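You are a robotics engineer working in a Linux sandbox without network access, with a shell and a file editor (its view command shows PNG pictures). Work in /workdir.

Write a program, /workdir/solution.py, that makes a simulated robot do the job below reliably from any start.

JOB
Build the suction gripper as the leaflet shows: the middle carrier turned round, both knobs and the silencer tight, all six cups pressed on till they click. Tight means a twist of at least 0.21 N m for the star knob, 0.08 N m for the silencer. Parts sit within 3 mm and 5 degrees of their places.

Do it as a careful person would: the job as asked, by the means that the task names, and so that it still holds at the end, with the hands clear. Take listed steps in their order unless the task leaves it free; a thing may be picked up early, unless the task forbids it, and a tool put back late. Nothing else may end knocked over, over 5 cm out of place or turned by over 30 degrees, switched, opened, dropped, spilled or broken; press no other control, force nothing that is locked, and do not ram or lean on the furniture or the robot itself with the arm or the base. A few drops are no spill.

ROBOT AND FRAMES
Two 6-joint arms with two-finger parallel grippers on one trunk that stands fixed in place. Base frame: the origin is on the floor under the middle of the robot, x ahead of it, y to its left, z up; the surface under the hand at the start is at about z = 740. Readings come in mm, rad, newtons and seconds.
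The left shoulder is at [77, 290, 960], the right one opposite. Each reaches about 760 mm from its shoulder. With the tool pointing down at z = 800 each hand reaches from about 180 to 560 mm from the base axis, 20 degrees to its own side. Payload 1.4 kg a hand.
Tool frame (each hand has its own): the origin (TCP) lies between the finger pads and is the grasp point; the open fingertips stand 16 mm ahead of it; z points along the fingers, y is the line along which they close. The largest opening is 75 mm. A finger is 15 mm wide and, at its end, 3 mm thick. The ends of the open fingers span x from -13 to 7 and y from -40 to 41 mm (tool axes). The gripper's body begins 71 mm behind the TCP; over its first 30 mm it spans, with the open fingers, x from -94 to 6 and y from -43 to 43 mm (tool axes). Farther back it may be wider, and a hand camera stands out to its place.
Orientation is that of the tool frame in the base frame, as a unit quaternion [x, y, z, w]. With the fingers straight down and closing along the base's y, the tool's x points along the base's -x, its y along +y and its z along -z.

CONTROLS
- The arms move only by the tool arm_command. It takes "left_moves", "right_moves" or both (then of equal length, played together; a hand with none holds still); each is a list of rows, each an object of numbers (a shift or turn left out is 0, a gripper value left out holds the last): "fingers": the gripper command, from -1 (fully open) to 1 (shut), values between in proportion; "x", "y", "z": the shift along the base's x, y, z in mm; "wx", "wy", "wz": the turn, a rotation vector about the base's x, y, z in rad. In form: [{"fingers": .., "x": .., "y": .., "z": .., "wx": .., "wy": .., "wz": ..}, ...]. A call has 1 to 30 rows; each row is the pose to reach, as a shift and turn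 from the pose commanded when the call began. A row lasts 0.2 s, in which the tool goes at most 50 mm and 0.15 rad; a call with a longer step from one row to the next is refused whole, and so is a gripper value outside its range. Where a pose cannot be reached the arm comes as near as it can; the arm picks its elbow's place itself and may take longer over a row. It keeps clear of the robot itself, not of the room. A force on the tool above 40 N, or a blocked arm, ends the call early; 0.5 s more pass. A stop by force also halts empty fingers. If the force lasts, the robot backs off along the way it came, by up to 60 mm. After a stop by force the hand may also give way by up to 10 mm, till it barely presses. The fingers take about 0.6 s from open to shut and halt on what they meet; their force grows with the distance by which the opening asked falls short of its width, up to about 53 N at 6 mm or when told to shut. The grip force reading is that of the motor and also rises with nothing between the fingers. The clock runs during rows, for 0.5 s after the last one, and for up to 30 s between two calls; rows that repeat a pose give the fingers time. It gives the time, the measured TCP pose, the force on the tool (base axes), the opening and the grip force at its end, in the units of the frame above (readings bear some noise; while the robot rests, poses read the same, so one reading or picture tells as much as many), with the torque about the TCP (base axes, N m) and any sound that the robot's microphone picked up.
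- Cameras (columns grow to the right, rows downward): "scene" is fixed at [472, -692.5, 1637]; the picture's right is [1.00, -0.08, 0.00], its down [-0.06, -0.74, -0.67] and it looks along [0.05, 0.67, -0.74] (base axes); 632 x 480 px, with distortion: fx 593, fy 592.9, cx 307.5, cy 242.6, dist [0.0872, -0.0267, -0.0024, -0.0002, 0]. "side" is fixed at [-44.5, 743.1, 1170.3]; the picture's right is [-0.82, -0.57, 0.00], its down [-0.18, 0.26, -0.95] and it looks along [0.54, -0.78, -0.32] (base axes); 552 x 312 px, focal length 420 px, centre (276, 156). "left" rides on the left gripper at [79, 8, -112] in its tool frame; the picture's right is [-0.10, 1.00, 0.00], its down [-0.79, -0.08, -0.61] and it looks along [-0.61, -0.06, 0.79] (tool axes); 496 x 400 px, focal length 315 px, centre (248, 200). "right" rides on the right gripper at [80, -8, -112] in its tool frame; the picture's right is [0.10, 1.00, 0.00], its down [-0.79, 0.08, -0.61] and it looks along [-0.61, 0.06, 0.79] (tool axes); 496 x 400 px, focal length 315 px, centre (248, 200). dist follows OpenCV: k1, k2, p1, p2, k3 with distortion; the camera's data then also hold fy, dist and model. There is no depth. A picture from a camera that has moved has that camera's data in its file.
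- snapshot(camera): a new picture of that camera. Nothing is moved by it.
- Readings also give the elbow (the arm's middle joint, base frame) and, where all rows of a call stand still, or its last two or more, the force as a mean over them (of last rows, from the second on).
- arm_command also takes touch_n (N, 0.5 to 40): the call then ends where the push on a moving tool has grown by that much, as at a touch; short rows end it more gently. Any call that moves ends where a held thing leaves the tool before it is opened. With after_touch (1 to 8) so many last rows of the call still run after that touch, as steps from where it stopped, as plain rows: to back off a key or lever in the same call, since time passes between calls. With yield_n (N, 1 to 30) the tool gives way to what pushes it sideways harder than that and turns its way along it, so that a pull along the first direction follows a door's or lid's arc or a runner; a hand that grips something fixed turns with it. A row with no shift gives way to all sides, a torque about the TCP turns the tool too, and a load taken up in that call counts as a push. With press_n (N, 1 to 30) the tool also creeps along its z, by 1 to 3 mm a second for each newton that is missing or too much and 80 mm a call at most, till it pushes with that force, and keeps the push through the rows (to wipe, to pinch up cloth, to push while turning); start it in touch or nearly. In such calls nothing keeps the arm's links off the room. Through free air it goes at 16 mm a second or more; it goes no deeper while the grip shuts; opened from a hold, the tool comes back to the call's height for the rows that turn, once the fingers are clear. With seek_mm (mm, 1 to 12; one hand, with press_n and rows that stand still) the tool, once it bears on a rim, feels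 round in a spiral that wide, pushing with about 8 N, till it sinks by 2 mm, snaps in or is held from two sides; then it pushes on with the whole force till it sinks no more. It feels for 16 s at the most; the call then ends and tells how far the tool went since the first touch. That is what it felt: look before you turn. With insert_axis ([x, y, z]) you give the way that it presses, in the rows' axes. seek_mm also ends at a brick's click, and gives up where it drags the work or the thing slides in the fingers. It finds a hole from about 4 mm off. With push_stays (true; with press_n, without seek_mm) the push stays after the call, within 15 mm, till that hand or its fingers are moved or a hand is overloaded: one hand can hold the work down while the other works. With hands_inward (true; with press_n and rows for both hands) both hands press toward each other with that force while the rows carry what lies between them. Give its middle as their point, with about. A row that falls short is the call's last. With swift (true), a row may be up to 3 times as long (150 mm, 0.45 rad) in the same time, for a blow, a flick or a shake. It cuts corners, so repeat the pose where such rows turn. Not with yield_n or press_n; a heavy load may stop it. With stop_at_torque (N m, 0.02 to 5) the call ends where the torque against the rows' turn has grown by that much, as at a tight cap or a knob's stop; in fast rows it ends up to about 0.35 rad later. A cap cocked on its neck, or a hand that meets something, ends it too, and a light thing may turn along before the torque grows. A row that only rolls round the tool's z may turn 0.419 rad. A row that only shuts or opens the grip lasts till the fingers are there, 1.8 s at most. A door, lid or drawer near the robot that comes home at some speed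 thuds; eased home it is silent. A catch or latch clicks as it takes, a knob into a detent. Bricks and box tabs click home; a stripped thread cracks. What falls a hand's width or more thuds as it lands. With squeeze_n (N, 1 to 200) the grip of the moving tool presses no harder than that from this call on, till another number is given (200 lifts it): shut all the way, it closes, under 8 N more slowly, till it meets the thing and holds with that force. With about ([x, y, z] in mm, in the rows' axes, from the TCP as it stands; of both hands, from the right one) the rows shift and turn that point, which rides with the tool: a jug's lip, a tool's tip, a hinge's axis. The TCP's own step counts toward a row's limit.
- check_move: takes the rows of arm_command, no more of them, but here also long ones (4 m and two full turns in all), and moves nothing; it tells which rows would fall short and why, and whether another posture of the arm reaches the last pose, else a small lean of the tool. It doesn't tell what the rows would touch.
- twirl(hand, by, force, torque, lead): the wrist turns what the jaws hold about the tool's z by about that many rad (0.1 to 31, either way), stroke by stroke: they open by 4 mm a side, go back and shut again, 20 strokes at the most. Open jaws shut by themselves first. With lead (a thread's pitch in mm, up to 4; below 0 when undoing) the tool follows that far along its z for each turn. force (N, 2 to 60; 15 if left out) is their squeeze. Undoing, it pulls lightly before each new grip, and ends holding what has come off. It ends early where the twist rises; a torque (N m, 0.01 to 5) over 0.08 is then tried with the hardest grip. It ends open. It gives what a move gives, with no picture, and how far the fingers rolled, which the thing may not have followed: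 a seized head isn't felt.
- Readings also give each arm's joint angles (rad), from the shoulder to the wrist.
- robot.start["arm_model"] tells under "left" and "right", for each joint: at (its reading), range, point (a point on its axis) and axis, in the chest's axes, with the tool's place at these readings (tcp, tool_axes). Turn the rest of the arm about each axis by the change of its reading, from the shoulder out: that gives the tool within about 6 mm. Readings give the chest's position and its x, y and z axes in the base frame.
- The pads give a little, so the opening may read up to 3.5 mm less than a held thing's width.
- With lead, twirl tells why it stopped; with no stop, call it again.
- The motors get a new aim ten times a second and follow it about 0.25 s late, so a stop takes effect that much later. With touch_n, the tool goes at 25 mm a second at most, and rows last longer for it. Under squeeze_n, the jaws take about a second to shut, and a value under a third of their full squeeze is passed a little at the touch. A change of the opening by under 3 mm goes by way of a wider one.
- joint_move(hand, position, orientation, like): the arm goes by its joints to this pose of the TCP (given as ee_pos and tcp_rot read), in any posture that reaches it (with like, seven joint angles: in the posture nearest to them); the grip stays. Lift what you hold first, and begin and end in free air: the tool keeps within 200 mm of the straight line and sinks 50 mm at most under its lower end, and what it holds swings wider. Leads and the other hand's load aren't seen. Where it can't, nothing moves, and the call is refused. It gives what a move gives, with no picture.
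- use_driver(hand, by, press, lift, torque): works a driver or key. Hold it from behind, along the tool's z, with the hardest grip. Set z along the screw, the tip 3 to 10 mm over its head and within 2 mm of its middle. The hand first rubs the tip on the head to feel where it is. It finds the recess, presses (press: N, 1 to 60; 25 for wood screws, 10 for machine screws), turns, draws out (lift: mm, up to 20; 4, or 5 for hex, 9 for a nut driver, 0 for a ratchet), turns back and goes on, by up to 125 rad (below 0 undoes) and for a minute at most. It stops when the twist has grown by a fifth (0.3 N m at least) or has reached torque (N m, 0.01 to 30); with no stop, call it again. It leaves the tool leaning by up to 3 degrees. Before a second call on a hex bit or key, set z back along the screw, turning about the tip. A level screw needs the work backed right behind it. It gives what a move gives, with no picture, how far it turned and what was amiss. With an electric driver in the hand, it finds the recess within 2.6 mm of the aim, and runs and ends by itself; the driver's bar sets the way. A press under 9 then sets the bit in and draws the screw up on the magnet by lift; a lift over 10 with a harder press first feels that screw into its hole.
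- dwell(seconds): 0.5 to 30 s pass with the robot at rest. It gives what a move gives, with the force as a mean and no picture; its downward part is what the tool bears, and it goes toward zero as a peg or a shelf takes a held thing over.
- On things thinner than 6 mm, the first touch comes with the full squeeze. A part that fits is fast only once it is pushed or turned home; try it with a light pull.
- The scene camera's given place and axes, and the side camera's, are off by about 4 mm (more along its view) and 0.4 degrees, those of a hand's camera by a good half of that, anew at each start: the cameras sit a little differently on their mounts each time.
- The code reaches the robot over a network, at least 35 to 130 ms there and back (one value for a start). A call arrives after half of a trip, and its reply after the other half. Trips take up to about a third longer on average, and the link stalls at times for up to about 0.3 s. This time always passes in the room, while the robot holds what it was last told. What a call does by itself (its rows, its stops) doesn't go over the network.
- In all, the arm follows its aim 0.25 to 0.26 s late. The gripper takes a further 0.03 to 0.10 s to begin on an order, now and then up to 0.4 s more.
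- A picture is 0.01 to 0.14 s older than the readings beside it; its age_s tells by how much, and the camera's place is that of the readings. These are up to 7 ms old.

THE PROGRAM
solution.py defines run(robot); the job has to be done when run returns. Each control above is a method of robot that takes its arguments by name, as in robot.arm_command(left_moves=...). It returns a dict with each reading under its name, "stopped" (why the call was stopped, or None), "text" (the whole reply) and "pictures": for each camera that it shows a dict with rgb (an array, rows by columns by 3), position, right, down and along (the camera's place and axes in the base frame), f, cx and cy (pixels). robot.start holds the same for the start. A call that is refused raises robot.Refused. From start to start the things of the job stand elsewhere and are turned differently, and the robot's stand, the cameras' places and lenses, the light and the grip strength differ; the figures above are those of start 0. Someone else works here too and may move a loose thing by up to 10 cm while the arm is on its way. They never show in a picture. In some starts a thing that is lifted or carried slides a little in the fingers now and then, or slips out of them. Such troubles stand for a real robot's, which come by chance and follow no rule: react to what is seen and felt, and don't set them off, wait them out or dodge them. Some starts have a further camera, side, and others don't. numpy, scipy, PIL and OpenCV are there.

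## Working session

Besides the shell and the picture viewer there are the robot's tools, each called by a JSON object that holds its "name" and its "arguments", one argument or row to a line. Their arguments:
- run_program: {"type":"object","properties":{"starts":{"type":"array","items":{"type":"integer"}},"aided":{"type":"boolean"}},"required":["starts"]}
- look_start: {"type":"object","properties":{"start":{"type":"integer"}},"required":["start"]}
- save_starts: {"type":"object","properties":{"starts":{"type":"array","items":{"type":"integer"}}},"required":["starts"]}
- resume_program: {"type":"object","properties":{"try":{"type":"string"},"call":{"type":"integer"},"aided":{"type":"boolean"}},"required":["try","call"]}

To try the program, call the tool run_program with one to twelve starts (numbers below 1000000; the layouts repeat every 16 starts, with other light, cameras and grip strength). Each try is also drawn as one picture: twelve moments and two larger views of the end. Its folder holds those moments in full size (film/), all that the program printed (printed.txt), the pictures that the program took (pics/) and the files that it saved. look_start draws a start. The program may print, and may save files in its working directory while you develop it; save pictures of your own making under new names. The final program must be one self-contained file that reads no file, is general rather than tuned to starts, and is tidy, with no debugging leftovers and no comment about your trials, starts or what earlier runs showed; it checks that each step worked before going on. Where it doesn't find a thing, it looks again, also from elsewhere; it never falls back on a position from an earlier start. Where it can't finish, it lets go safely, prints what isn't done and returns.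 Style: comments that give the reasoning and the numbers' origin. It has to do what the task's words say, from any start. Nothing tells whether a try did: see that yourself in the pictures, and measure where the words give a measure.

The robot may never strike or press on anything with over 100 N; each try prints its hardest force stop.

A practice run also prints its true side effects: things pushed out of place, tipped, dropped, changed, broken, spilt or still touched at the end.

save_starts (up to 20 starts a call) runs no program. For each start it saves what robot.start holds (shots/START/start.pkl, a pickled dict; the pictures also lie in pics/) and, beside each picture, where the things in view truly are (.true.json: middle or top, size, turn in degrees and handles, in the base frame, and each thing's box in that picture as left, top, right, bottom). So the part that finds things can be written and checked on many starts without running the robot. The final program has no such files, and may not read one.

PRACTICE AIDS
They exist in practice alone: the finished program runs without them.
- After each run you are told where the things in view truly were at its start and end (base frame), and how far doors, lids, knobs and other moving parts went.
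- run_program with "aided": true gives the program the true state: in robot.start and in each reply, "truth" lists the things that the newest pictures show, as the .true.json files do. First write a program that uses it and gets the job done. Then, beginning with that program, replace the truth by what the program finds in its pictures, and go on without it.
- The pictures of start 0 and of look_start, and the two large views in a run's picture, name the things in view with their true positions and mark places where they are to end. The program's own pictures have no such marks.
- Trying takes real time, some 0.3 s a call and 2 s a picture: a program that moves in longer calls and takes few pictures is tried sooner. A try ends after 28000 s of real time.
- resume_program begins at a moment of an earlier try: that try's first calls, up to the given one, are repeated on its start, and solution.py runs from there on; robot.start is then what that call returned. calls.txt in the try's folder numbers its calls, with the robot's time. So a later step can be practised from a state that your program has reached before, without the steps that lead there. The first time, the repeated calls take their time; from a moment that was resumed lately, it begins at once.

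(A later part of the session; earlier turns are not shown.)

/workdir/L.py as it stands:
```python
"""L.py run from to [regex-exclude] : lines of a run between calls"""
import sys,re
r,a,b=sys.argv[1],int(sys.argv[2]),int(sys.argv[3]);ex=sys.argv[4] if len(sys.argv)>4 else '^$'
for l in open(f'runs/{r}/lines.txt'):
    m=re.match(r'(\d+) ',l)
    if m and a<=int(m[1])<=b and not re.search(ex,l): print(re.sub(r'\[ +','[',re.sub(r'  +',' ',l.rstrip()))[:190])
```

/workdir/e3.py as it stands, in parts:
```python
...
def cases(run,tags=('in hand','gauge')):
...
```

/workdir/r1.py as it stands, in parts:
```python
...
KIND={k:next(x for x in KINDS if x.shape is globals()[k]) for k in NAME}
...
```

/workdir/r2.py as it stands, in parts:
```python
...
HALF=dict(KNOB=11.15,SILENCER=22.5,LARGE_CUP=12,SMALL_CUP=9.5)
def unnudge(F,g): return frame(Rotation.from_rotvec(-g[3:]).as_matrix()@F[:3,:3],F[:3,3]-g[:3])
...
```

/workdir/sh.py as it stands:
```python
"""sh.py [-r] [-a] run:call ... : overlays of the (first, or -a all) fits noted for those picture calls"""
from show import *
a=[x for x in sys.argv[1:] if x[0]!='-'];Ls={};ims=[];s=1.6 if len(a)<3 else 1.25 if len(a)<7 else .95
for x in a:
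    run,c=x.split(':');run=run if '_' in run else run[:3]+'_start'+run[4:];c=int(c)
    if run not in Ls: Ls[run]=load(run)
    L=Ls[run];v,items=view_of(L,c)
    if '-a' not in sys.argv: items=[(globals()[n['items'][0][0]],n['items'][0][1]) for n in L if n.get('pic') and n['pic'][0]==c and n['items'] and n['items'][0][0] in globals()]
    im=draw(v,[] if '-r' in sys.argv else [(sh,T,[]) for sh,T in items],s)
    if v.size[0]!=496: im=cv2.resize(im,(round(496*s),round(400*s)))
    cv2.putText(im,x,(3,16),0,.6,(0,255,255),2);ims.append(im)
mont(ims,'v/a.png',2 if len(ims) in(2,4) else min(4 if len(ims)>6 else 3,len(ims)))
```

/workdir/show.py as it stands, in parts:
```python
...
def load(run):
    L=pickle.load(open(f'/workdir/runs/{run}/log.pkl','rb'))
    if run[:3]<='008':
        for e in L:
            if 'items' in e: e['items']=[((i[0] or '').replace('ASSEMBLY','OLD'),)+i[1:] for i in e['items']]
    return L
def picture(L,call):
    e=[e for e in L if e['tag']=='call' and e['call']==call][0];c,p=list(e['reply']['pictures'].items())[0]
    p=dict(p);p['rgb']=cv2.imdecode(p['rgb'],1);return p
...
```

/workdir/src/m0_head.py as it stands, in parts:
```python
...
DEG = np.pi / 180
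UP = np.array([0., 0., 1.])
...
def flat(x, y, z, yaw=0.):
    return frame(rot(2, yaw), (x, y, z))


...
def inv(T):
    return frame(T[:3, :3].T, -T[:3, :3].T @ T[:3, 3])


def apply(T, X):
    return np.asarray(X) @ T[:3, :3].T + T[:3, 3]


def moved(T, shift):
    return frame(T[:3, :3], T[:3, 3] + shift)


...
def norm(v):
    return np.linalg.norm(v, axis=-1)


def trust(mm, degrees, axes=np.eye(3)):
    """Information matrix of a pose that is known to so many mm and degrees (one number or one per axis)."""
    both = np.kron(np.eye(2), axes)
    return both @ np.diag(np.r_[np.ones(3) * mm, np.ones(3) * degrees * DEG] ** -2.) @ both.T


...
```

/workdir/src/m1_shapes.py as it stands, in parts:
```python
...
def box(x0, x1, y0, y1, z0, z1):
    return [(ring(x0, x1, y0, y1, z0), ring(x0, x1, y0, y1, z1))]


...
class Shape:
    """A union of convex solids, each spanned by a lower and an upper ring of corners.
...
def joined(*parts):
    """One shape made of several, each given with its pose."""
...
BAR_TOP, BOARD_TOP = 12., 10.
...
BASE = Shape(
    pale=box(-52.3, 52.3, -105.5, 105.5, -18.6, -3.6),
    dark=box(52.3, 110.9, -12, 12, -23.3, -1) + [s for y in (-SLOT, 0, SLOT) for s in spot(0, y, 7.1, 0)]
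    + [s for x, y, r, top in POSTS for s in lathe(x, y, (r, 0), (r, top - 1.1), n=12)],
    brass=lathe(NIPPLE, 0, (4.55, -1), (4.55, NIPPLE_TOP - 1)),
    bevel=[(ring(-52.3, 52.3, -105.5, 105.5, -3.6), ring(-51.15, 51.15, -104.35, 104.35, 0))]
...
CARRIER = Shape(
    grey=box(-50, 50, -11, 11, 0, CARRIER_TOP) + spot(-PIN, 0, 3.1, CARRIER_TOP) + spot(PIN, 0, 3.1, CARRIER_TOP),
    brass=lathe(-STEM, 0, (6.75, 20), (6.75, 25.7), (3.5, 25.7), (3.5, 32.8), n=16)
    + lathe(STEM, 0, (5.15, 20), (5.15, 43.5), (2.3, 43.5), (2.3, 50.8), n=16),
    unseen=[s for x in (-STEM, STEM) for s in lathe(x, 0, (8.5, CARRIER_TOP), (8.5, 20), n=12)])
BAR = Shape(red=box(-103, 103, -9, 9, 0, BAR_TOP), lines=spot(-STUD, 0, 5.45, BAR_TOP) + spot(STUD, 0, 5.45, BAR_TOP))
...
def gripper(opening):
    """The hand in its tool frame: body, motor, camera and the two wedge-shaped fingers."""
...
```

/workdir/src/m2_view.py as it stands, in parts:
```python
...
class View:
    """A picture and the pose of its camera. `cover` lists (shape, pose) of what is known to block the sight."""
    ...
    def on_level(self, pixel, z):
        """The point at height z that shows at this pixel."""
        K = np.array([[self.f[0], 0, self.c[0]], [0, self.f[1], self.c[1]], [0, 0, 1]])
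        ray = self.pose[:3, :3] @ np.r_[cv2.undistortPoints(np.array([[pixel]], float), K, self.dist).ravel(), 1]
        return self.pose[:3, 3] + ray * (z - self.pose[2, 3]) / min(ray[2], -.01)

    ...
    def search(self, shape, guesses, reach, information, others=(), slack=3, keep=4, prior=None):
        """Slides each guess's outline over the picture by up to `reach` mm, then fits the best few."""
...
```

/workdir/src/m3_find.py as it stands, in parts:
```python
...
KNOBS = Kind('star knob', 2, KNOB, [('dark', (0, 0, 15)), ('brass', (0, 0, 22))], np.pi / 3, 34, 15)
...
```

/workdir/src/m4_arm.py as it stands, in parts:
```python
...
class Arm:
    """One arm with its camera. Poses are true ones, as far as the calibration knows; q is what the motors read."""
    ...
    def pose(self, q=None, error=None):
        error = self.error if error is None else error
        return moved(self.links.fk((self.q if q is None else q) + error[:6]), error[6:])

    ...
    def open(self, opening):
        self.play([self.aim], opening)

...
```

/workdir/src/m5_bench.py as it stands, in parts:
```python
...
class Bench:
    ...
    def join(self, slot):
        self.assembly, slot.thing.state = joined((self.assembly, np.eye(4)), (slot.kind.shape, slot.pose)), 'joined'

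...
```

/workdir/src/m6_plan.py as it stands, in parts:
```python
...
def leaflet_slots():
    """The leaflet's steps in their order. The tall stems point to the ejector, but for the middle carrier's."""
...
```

View /workdir/v/a.png

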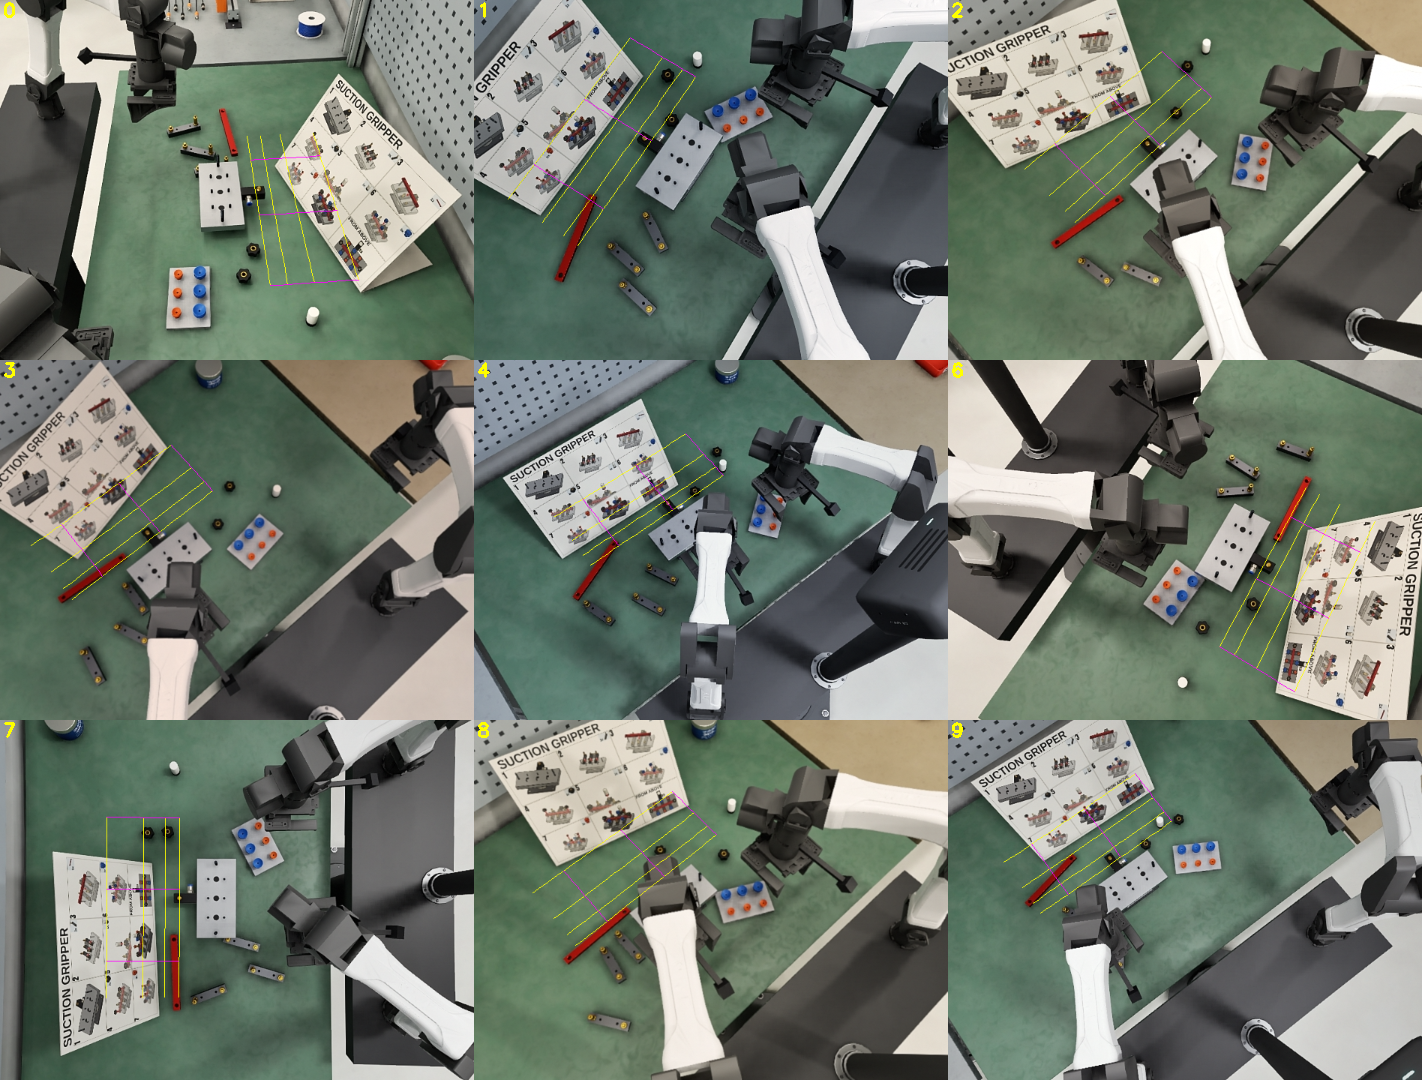

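```bash
cd /workdir; export OMP_NUM_THREADS=1; cat > l2.py <<'E'
from show import *
C={0:[(276,159),(362,290),(337,74),(460,194)],7:[(158,295),(152,144),(61,334),(53,133)],4:[(559-474,557-360),(679-474,487-360),(502-474,474-360),(641-474,400-360)]}
for s,c in C.items():
    v=View(pickle.load(open(f'shots/{s}/start.pkl','rb'))['pictures']['scene']);c=np.array(c)*v.size/[474,360]
    a,b=v.on_level(c[0],740),v.on_level(c[1],740);u=(b-a)/norm(b-a);e=v.pose[:3,3];up=[]
    for p,q in((c[2],a),(c[3],b)):
        r=v.on_level(p,740)-e;up.append(e+r*((q-e)@u)/(r@u))
    print(s,a,b,up,norm(b-a),[(round(norm(x-y)),round(np.arcsin((x-y)[2]/norm(x-y))/DEG)) for x,y in zip(up,(a,b))])
for run in sorted(r for r in os.listdir('runs') if r.startswith('015')):
    L=load(run);cp=[e for e in L if e['tag']=='checkpoint'];st=pickle.loads(cp[-1]['state']);worst=(1e9,)
    class R: start=L[0]['reply']
    arms={s:Arm(R,s) for s in('left','right')}
    for (d,_),s in zip(st['arms'],arms): arms[s].error=d['error']
    for e in L:
        if e['tag']=='follow' and e['call']>30:
            a=arms[e['side']]
            for q in e['path']:
                X=apply(a.pose(q),gripper(40)[1].corners);d=(X[:,2]-740)*np.cos(50*DEG)-(X[:,0]-640)*np.sin(50*DEG)
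                if d.min()<worst[0]: worst=(round(d.min()),e['call'],X[d.argmin()])
    print(run,worst)
E
python3 l2.py
```

```text
0 [673.1 196.6 740. ] [ 801.  -226.2  740. ] [array([813.5, 239.1, 985.4]), array([ 933.7, -186.1, 1006.9])] 441.73159281172724 [(286, 59), (301, 63)]
7 [656.4 348.8 740. ] [675.4 -69.6 740. ] [array([ 806.5,  355.6, 1001. ]), array([834.2, -62.4, 988.7])] 418.87058828846966 [(301, 60), (295, 57)]
4 [676.3 358.7 740. ] [650.7 -62.6 740. ] [array([833.7, 349.2, 990.6]), array([823.9, -73.1, 975.8])] 422.1267504637867 [(296, 58), (293, 54)]
015_start0 (-14, 547, array([ 683.9, -308.9,  770.7]))
015_start1 (-14, 146, array([ 669. , -178. ,  752.4]))
015_start2 (-48, 325, array([ 714.9, -190.2,  755.2]))
015_start3 (7, 123, array([639.6, 244.4, 750.8]))
015_start4 (-26, 146, array([ 685.8, -209.9,  754. ]))
015_start5 (-14, 158, array([665.5, 211. , 748.3]))
```

```bash
cd /workdir; export OMP_NUM_THREADS=1; V=1 python3 r2.py KNOB 015_start0 | tail -26 | cut -c1-90; python3 L.py 015_start0 195 300 'twist|sight|>>' | grep base | head -20
```

```text
015.0 right knob       right n=25 h  1.0 ±1.1 max 2.7 (old  1.3 ±1.1) yaw  8.3 max 30 (old
[[  0.    0.2  27.8  28.2   1.3  -0.2   0.5   0.5  43.5 195.    6.9]
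 [ -0.2   0.3 -28.6 -28.7   0.5   0.    0.6   0.5  40.3 197.    6.9]
 [ -0.1   0.1 -28.9 -29.2   1.1  -0.1   0.5   0.5  48.  199.    6.9]
 [ -0.    0.2 -29.3 -29.5   0.8  -0.1   0.5   0.4  51.6 201.    6.9]
 [  0.2   0.5  29.2  29.6   0.7  -0.7   0.5   0.5  51.6 207.    6.9]
 [  0.7   1.   29.4  29.4   0.6  -0.6   0.6   0.5  51.7 213.    5.9]
 [  0.3   0.5 -29.9  29.8   0.6  -0.6   0.5   0.5  50.5 219.    5.9]
 [  2.7   3.  -29.4 -29.8   0.8  -0.2   0.5   0.5  51.8 225.    4.9]
 [  2.3   2.6  29.9  29.6   0.7  -0.4   0.6   0.5  52.4 231.    4.9]
 [  1.9   2.2  29.7  29.6   0.4  -0.2   0.5   0.5  51.1 237.    4.9]
 [  0.2   0.4  29.8  29.5   1.2  -0.    0.6   0.5  50.6 243.    3.9]
 [  2.    2.2  29.7  29.5   0.5   0.1   0.5   0.5  49.3 249.    3.9]
 [  2.6   2.9 -29.2 -30.    0.5  -0.1   0.5   0.5  51.1 255.    2.9]
 [  2.1   2.3  29.7  29.5   0.6   0.    0.5   0.5  49.9 261.    2.9]
 [  1.9   2.1  29.7  29.4   0.6  -0.    0.5   0.5  50.  267.    2.9]
 [  0.    0.3 -29.9 -29.9   1.   -0.    0.5   0.5  50.5 273.    1.9]
 [  1.7   2.   29.5  29.9   0.4  -0.    0.5   0.5  49.6 279.    1.9]
 [  2.    2.2  29.6  29.4   0.6  -0.3   0.5   0.5  51.5 285.    0.9]
 [  1.8   2.   28.9  28.8   1.   -0.1   0.5   0.5  50.4 291.    0.9]
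 [  2.5   2.8  29.8  29.5   0.8  -0.3   0.5   0.5  51.4 297.   -0.1]
 [  2.    2.3  29.7  29.3   1.2  -0.3   0.5   0.5  52.4 303.   -0.1]
 [ -0.4  -0.3  28.8  28.4   0.5  -0.1   0.5   0.5  51.7 309.   -0.1]
 [ -0.1   0.1  28.9  29.    1.1  -0.6   0.5   0.5  41.6 516.   -0.1]
 [ -0.3  -0.2 -29.  -28.6   0.4  -0.3   0.5   0.4  47.4 518.   -0.1]
 [ -0.4  -0.2 -28.9 -29.3   0.7  -0.4   0.5   0.5  51.7 520.   -0.1]]
195 base (0.61 794 0.00) gap=[4.1 1.7 2.2 -0.6 -0.2 0.3]
197 base (0.68 1222 0.00) gap=[0.6 -1.6 -0.6 -0.2 0.3 -0.1]
199 base (0.65 1222 0.00) gap=[0.7 -1.4 -0.4 -0.5 0.1 -0. ]
201 base (0.64 1192 0.00) gap=[-0.1 1.3 0. -0.5 0.1 0.1]
207 base (0.59 959 0.00) gap=[3.1 1. 0.4 -0.4 -0.2 0.4]
213 base (0.59 971 0.00) gap=[3.8 1.6 0.6 -0.4 -0.3 0.3]
219 base (0.58 907 0.00) gap=[4.7 1.8 1.2 -0.4 -0.3 0.4]
225 base (0.59 960 0.00) gap=[4.2 1.2 -0.3 0.4 -1.5 0.5]
231 base (0.59 994 0.00) gap=[4.7 1.5 -0.3 0.2 -1.4 0.5]
237 base (0.60 1009 0.00) gap=[7.1 2.3 0.3 0.2 -1.5 0.5]
243 base (0.63 965 0.00) gap=[4.1 2. 2.2 -0.8 -0.2 0.2]
249 base (0.61 946 0.00) gap=[5.7 2.2 -0.1 0.1 -1.7 0.7]
255 base (0.60 964 0.00) gap=[5.5 2.3 -0.1 0.1 -1.6 0.7]
261 base (0.61 945 0.00) gap=[5.8 0.4 -0.1 0.1 -1.6 0.5]
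267 base (0.59 989 0.00) gap=[4.2 0.8 -1. 0.1 -1.6 0.6]
273 base (0.64 1027 0.00) gap=[2.7 1.3 2. -0.8 -0.2 0.2]
279 base (0.61 947 0.00) gap=[4.6 1.3 -0.2 0.1 -1.6 0.7]
285 base (0.61 997 0.00) gap=[5.6 0.7 -0.5 -0.2 -1.3 0.6]
291 base (0.60 998 0.00) gap=[5.5 2.3 0.2 0.1 -1.5 0.7]
297 base (0.61 930 0.00) gap=[6.6 2.1 -0.3 -0.1 -1.6 0.6]
```

```bash
cd /workdir; export OMP_NUM_THREADS=1; python3 sh.py 015.0:237 015.0:243
```

```text
(no output)
```

View /workdir/v/a.png

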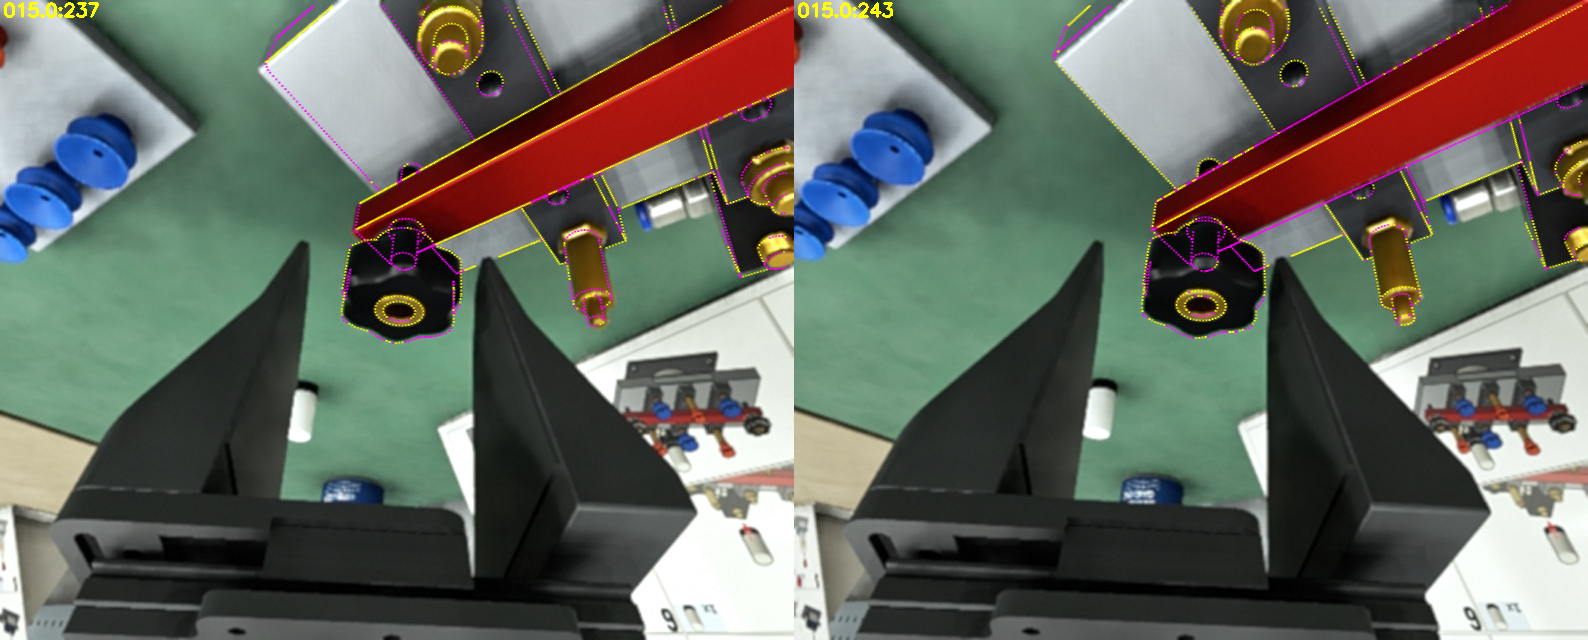

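```bash
cd /workdir; export OMP_NUM_THREADS=1; cat > r3.py <<'E'
"""r3.py runs... : replays sight_base (bar seen or unseen; bleed) and measures gauge heights / in-hand errors with it"""
from r2 import *
slots=leaflet_slots()
def assembly(bar):
    A=joined((BASE,np.eye(4)),*[(CARRIER,s.pose) for s in slots[:3]])
    return joined((A,np.eye(4)),(bar,slots[3].pose))
VAR={'seen0':(assembly(BAR),0),'seen.6':(assembly(BAR),.6),'unseen0':(assembly(Shape(unseen=box(-104,104,-10,10,0,BAR_TOP))),0),'unseen.6':(assembly(Shape(unseen=box(-104,104,-10,10,0,BAR_TOP))),.6)}
def sight_base(view,shape,base,others):
    fit = view.search(shape, [base], 6., trust(3, .5), others, slack=1)
    if fit.share < .62:
        guesses = [moved(base, d * view.pose[:3, 2]) for d in (-5, 0, 5)]
        fit = max(fit, view.search(shape, guesses, 15., trust(5, .7), others, prior=base), key=lambda f: f.merit)
    return fit
if __name__=='__main__':
  for run in sys.argv[1:]:
    D={};seen={}
    for L,e,c,nm,T,B,mid,P,t in cases(run):
        if nm in('BAR','CARRIER') or t['tilt']>1: continue
        key=(nm,e['tag'],e['pic'][1]);seen[key]=seen.get(key,0)+1
        if e['tag']=='gauge' and 'CUP' not in nm and seen[key]%3: continue
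        if e['tag']=='in hand' and seen[key]>12: continue
        kind=KIND[nm];shape=kind.shape;p=picture(L,c);op,tool=e['cover'][0];v=View(p,e['pose'],[(gripper(op)[0],tool)])
        b=[x for x in L if x['tag']=='base' and x.get('pic') and x['pic'][0]==c][0];base=unnudge(B,b['gap'])
        slot=min(slots,key=lambda s:norm(apply(B,s.pose[:3,3])-T[:3,3])+100*(s.kind is not kind))
        BLEED[0]=.6;G=moved(T,P-mid)
        fit=v.search(shape,[G@flat(0,0,0,a*DEG) for a in([-20,0,20] if kind is KNOBS else [0])],3.,trust((2,2,2),(.5,.5,20)),[(VAR['seen0'][0],B)],slack=1)
        others=[(shape,fit.pose)]
        tr=calls=None
        for x in [x for x in L if x['tag']=='call' and x['call']==c][0]['reply'].get('truth',[]):
            k2={v_:k_ for k_,v_ in NAME.items()}.get(x['name'])
            if k2 in HALF and x['centre'][2]>815 and x is not t and norm(np.array(x['centre'])-t['centre'])>5: others.append((globals()[k2],B@inv(TB)@flat(*(np.array(x['centre'])-UP*HALF[k2]))))
        row=[]
        for name,(asm,k) in VAR.items():
            BLEED[0]=k;f=sight_base(v,asm,base,others);Pn=apply(f.pose@inv(TB),t['centre']);m=apply(fit.pose,[0,0,HALF[nm]])
            ray=(m-v.pose[:3,3])/norm(m-v.pose[:3,3]);side=np.cross(UP,ray);side/=norm(side);up=np.cross(ray,side)
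            row.append([(m-Pn)@ray,(m-Pn)@side,(m-Pn)@up,f.share])
        D.setdefault(key,[]).append(row)
    for k,R in sorted(D.items()):
        R=np.array(R);print(run[:3]+'.'+run[9:],'%-9s %-7s %-5s n=%2d'%(*k,len(R)),' | '.join('%.1f %.1f %.1f %.2f'%(*np.sqrt((R[:,i,:3]**2).mean(0)),R[:,i,3].min()) for i in range(4)))
    pickle.dump(D,open(f'/tmp/r3_{run}.pkl','wb'))
E
time (python3 r3.py 015_start0 015_start1 015_start3 > /tmp/a1.txt 2>&1 & python3 r3.py 015_start2 015_start4 015_start5 > /tmp/a2.txt 2>&1; wait); tail -n 3 /tmp/a1.txt; python3 - <<'E'
import pickle,glob,numpy as np
np.set_printoptions(precision=2,suppress=True,linewidth=200)
A={}
for f in glob.glob('/tmp/r3_*.pkl'):
    for k,R in pickle.load(open(f,'rb')).items(): A.setdefault(k[:2],[]).extend(R)
for k,R in sorted(A.items()):
    R=np.array(R);print('%-9s %-7s n=%2d'%(*k,len(R)),' | '.join('%.2f %.2f %.2f %.2f %.2f'%(*np.sqrt((R[:,i,:3]**2).mean(0)),R[:,i,3].min(),R[:,i,3].mean()) for i in range(4)))
E
```

```text
015.3 SMALL_CUP gauge   right n= 2 0.5 0.1 0.1 0.74 | 0.8 0.3 0.2 0.75 | 0.6 0.2 0.2 0.70 | 0.9 0.3 0.4 0.73
015.3 SMALL_CUP in hand left  n= 3 0.4 0.2 0.7 0.71 | 0.6 0.2 0.5 0.78 | 0.6 0.3 0.5 0.69 | 1.1 0.3 0.6 0.75
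015.3 SMALL_CUP in hand right n= 5 0.8 0.4 0.4 0.71 | 0.7 0.5 0.4 0.73 | 1.0 0.5 0.3 0.70 | 0.7 0.5 0.4 0.70
KNOB      gauge   n=73 1.26 0.41 0.63 0.57 0.69 | 1.27 0.38 0.48 0.60 0.70 | 1.00 0.55 0.32 0.61 0.69 | 1.15 0.46 0.33 0.57 0.68
KNOB      in hand n=24 1.21 0.65 0.49 0.49 0.67 | 1.32 0.57 0.53 0.54 0.68 | 1.39 0.61 0.45 0.52 0.67 | 1.47 0.58 0.44 0.52 0.66
LARGE_CUP gauge   n= 8 0.96 0.47 0.35 0.66 0.69 | 0.99 0.49 0.35 0.65 0.70 | 1.10 0.46 0.28 0.66 0.70 | 1.00 0.51 0.30 0.63 0.68
LARGE_CUP in hand n=41 0.89 0.42 0.35 0.60 0.68 | 0.89 0.45 0.33 0.62 0.71 | 0.91 0.38 0.36 0.61 0.70 | 0.86 0.39 0.36 0.61 0.69
SILENCER  gauge   n=20 0.78 0.15 0.42 0.68 0.71 | 0.96 0.27 0.46 0.67 0.71 | 0.64 0.13 0.38 0.65 0.70 | 0.76 0.20 0.43 0.66 0.71
SILENCER  in hand n=16 1.13 0.34 0.33 0.68 0.71 | 0.98 0.42 0.43 0.66 0.70 | 1.32 0.24 0.39 0.66 0.72 | 0.95 0.32 0.40 0.64 0.71
SMALL_CUP gauge   n= 6 0.65 0.39 0.28 0.66 0.73 | 0.59 0.53 0.34 0.70 0.74 | 0.80 0.36 0.34 0.70 0.75 | 0.88 0.42 0.48 0.69 0.76
SMALL_CUP in hand n=16 0.95 0.49 0.45 0.63 0.73 | 1.02 0.52 0.45 0.66 0.74 | 0.90 0.42 0.31 0.69 0.74 | 0.79 0.42 0.39 0.66 0.75
real	3m16.213s
user	6m1.629s
sys	0m1.108s
```

```bash
cd /workdir; export OMP_NUM_THREADS=1; R="015_start0 015_start1 015_start2 015_start3 015_start4 015_start5"; time (RB=1 B=0 python3 r1.py CARRIER,BAR $R > /tmp/a1.txt 2>&1 & RB=1 B=.6 python3 r1.py CARRIER,BAR $R > /tmp/a2.txt 2>&1; wait); paste <(cut -c1-85,112-150 /tmp/a1.txt) <(cut -c32-48,61-78,112-150 /tmp/a2.txt) | cut -c1-200; tail -qn2 /tmp/a1.txt /tmp/a2.txt
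```

```text
015.0   36 CARRIER   left  n= 3 along   0.7 ±0.2 (old   0.7) side -0.3 up -0.4 slid 069 share 0.63 score 0.59	 along  -0.1 ±0.2 side -0.3 up -0.269 share 0.66 score 0.62
015.0   86 CARRIER   left  n= 3 along   0.8 ±0.2 (old   0.8) side  0.3 up -0.3 slid 059 share 0.66 score 0.61	 along   0.2 ±0.1 side  0.2 up -0.159 share 0.65 score 0.60
015.0  116 CARRIER   left  n= 5 along   0.2 ±0.3 (old   0.2) side  0.5 up -0.3 slid 044 share 0.76 score 0.59	 along  -0.3 ±0.3 side  0.6 up -0.144 share 0.77 score 0.60
015.0  155 BAR       left  n= 3 along   2.1 ±0.4 (old   2.1) side -0.0 up -0.5 slid 053 share 0.70 score 0.67	 along   1.8 ±0.4 side -0.1 up -0.453 share 0.77 score 0.74
015.1   34 CARRIER   left  n= 3 along  -0.1 ±0.7 (old  -0.1) side  0.1 up  0.1 slid 069 share 0.70 score 0.65	 along  -0.6 ±0.7 side  0.2 up  0.269 share 0.73 score 0.67
015.1   71 CARRIER   left  n= 3 along  -0.2 ±0.4 (old  -0.2) side  0.4 up -0.4 slid 058 share 0.70 score 0.67	 along  -0.7 ±0.4 side  0.4 up -0.258 share 0.70 score 0.67
015.1   95 CARRIER   left  n= 3 along   0.2 ±0.1 (old   0.2) side  0.1 up  0.2 slid 063 share 0.75 score 0.68	 along  -0.1 ±0.1 side  0.0 up  0.263 share 0.76 score 0.70
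015.1  123 BAR       left  n= 3 along   1.4 ±0.3 (old   1.4) side -0.1 up -0.4 slid 066 share 0.78 score 0.72	 along   1.7 ±0.3 side -0.2 up -0.665 share 0.79 score 0.74
015.2   35 CARRIER   left  n= 3 along  -0.0 ±1.0 (old  -0.0) side -0.1 up -0.3 slid 071 share 0.66 score 0.60	 along  -0.7 ±0.8 side -0.2 up -0.171 share 0.69 score 0.63
015.2   80 CARRIER   left  n= 5 along   0.3 ±0.6 (old   0.3) side -0.1 up -0.1 slid 061 share 0.63 score 0.58	 along  -0.5 ±0.5 side -0.2 up  0.261 share 0.65 score 0.60
015.2  118 CARRIER   left  n= 3 along   0.4 ±0.7 (old   0.4) side  0.3 up  0.0 slid 066 share 0.70 score 0.62	 along  -0.0 ±0.7 side  0.3 up  0.166 share 0.75 score 0.66
015.2  142 BAR       left  n= 3 along   0.9 ±0.5 (old   0.9) side -0.0 up -0.1 slid 058 share 0.84 score 0.81	 along   1.2 ±0.4 side -0.1 up -0.358 share 0.82 score 0.80
015.3   34 CARRIER   left  n= 3 along   0.6 ±0.3 (old   0.6) side  0.2 up -0.0 slid 069 share 0.73 score 0.65	 along   0.0 ±0.4 side  0.2 up  0.269 share 0.77 score 0.69
015.3   77 CARRIER   left  n= 3 along   0.1 ±0.3 (old   0.1) side -0.2 up  0.1 slid 058 share 0.69 score 0.64	 along  -0.3 ±0.3 side -0.2 up  0.258 share 0.72 score 0.67
015.3  105 CARRIER   left  n= 3 along   0.3 ±0.3 (old   0.3) side  0.3 up  0.0 slid 052 share 0.76 score 0.64	 along  -0.2 ±0.3 side  0.2 up  0.352 share 0.78 score 0.66
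015.3  127 BAR       left  n= 5 along   0.9 ±0.3 (old   0.9) side  0.9 up -0.3 slid 060 share 0.72 score 0.70	 along   1.1 ±0.3 side  0.8 up -0.460 share 0.75 score 0.73
015.4   34 CARRIER   left  n= 3 along  -0.1 ±1.0 (old  -0.1) side  0.1 up -0.1 slid 068 share 0.76 score 0.71	 along  -0.6 ±1.2 side  0.3 up  0.168 share 0.77 score 0.73
015.4   73 CARRIER   left  n= 3 along  -0.5 ±0.5 (old  -0.5) side  0.1 up  0.3 slid 059 share 0.69 score 0.67	 along  -1.3 ±1.0 side  0.1 up  0.459 share 0.72 score 0.70
015.4   98 CARRIER   left  n= 3 along  -0.9 ±0.7 (old  -0.9) side  0.4 up -0.1 slid 074 share 0.65 score 0.61	 along  -1.2 ±0.7 side  0.4 up -0.074 share 0.64 score 0.61
015.4  120 BAR       left  n= 3 along   0.5 ±0.3 (old   0.5) side -0.3 up -0.9 slid 057 share 0.81 score 0.77	 along   0.4 ±0.6 side -0.4 up -1.057 share 0.78 score 0.71
015.5   34 CARRIER   left  n= 9 along   0.5 ±0.4 (old   0.5) side -0.0 up -0.0 slid 069 share 0.71 score 0.65	 along  -0.2 ±0.4 side -0.0 up  0.269 share 0.76 score 0.69
015.5  106 CARRIER   left  n= 3 along  -0.0 ±0.5 (old  -0.0) side  0.3 up  0.1 slid 058 share 0.71 score 0.65	 along  -0.6 ±0.5 side  0.4 up  0.258 share 0.72 score 0.67
015.5  134 CARRIER   left  n= 3 along   0.8 ±0.2 (old   0.8) side  0.4 up -0.1 slid 063 share 0.76 score 0.67	 along   0.1 ±0.2 side  0.4 up  0.163 share 0.79 score 0.70
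015.5  161 BAR       left  n= 3 along   0.4 ±0.5 (old   0.4) side  0.7 up -0.3 slid 063 share 0.68 score 0.66	 along   0.6 ±0.4 side  0.7 up -0.363 share 0.70 score 0.68
CARRIER rms of episode medians [0.55, 0.27, 0.24, 0.55]	[0.47, 0.31, 0.29
BAR rms of episode medians [1.31, 0.49, 0.43, 1.31]	, 0.5, 0.57, 1.44
CARRIER rms of episode medians [0.55, 0.27, 0.24, 0.55]
BAR rms of episode medians [1.31, 0.49, 0.43, 1.31]
CARRIER rms of episode medians [0.47, 0.31, 0.29, 0.53]
BAR rms of episode medians [1.3, 0.5, 0.57, 1.44]
real	1m34.262s
user	3m0.657s
sys	0m1.056s
```

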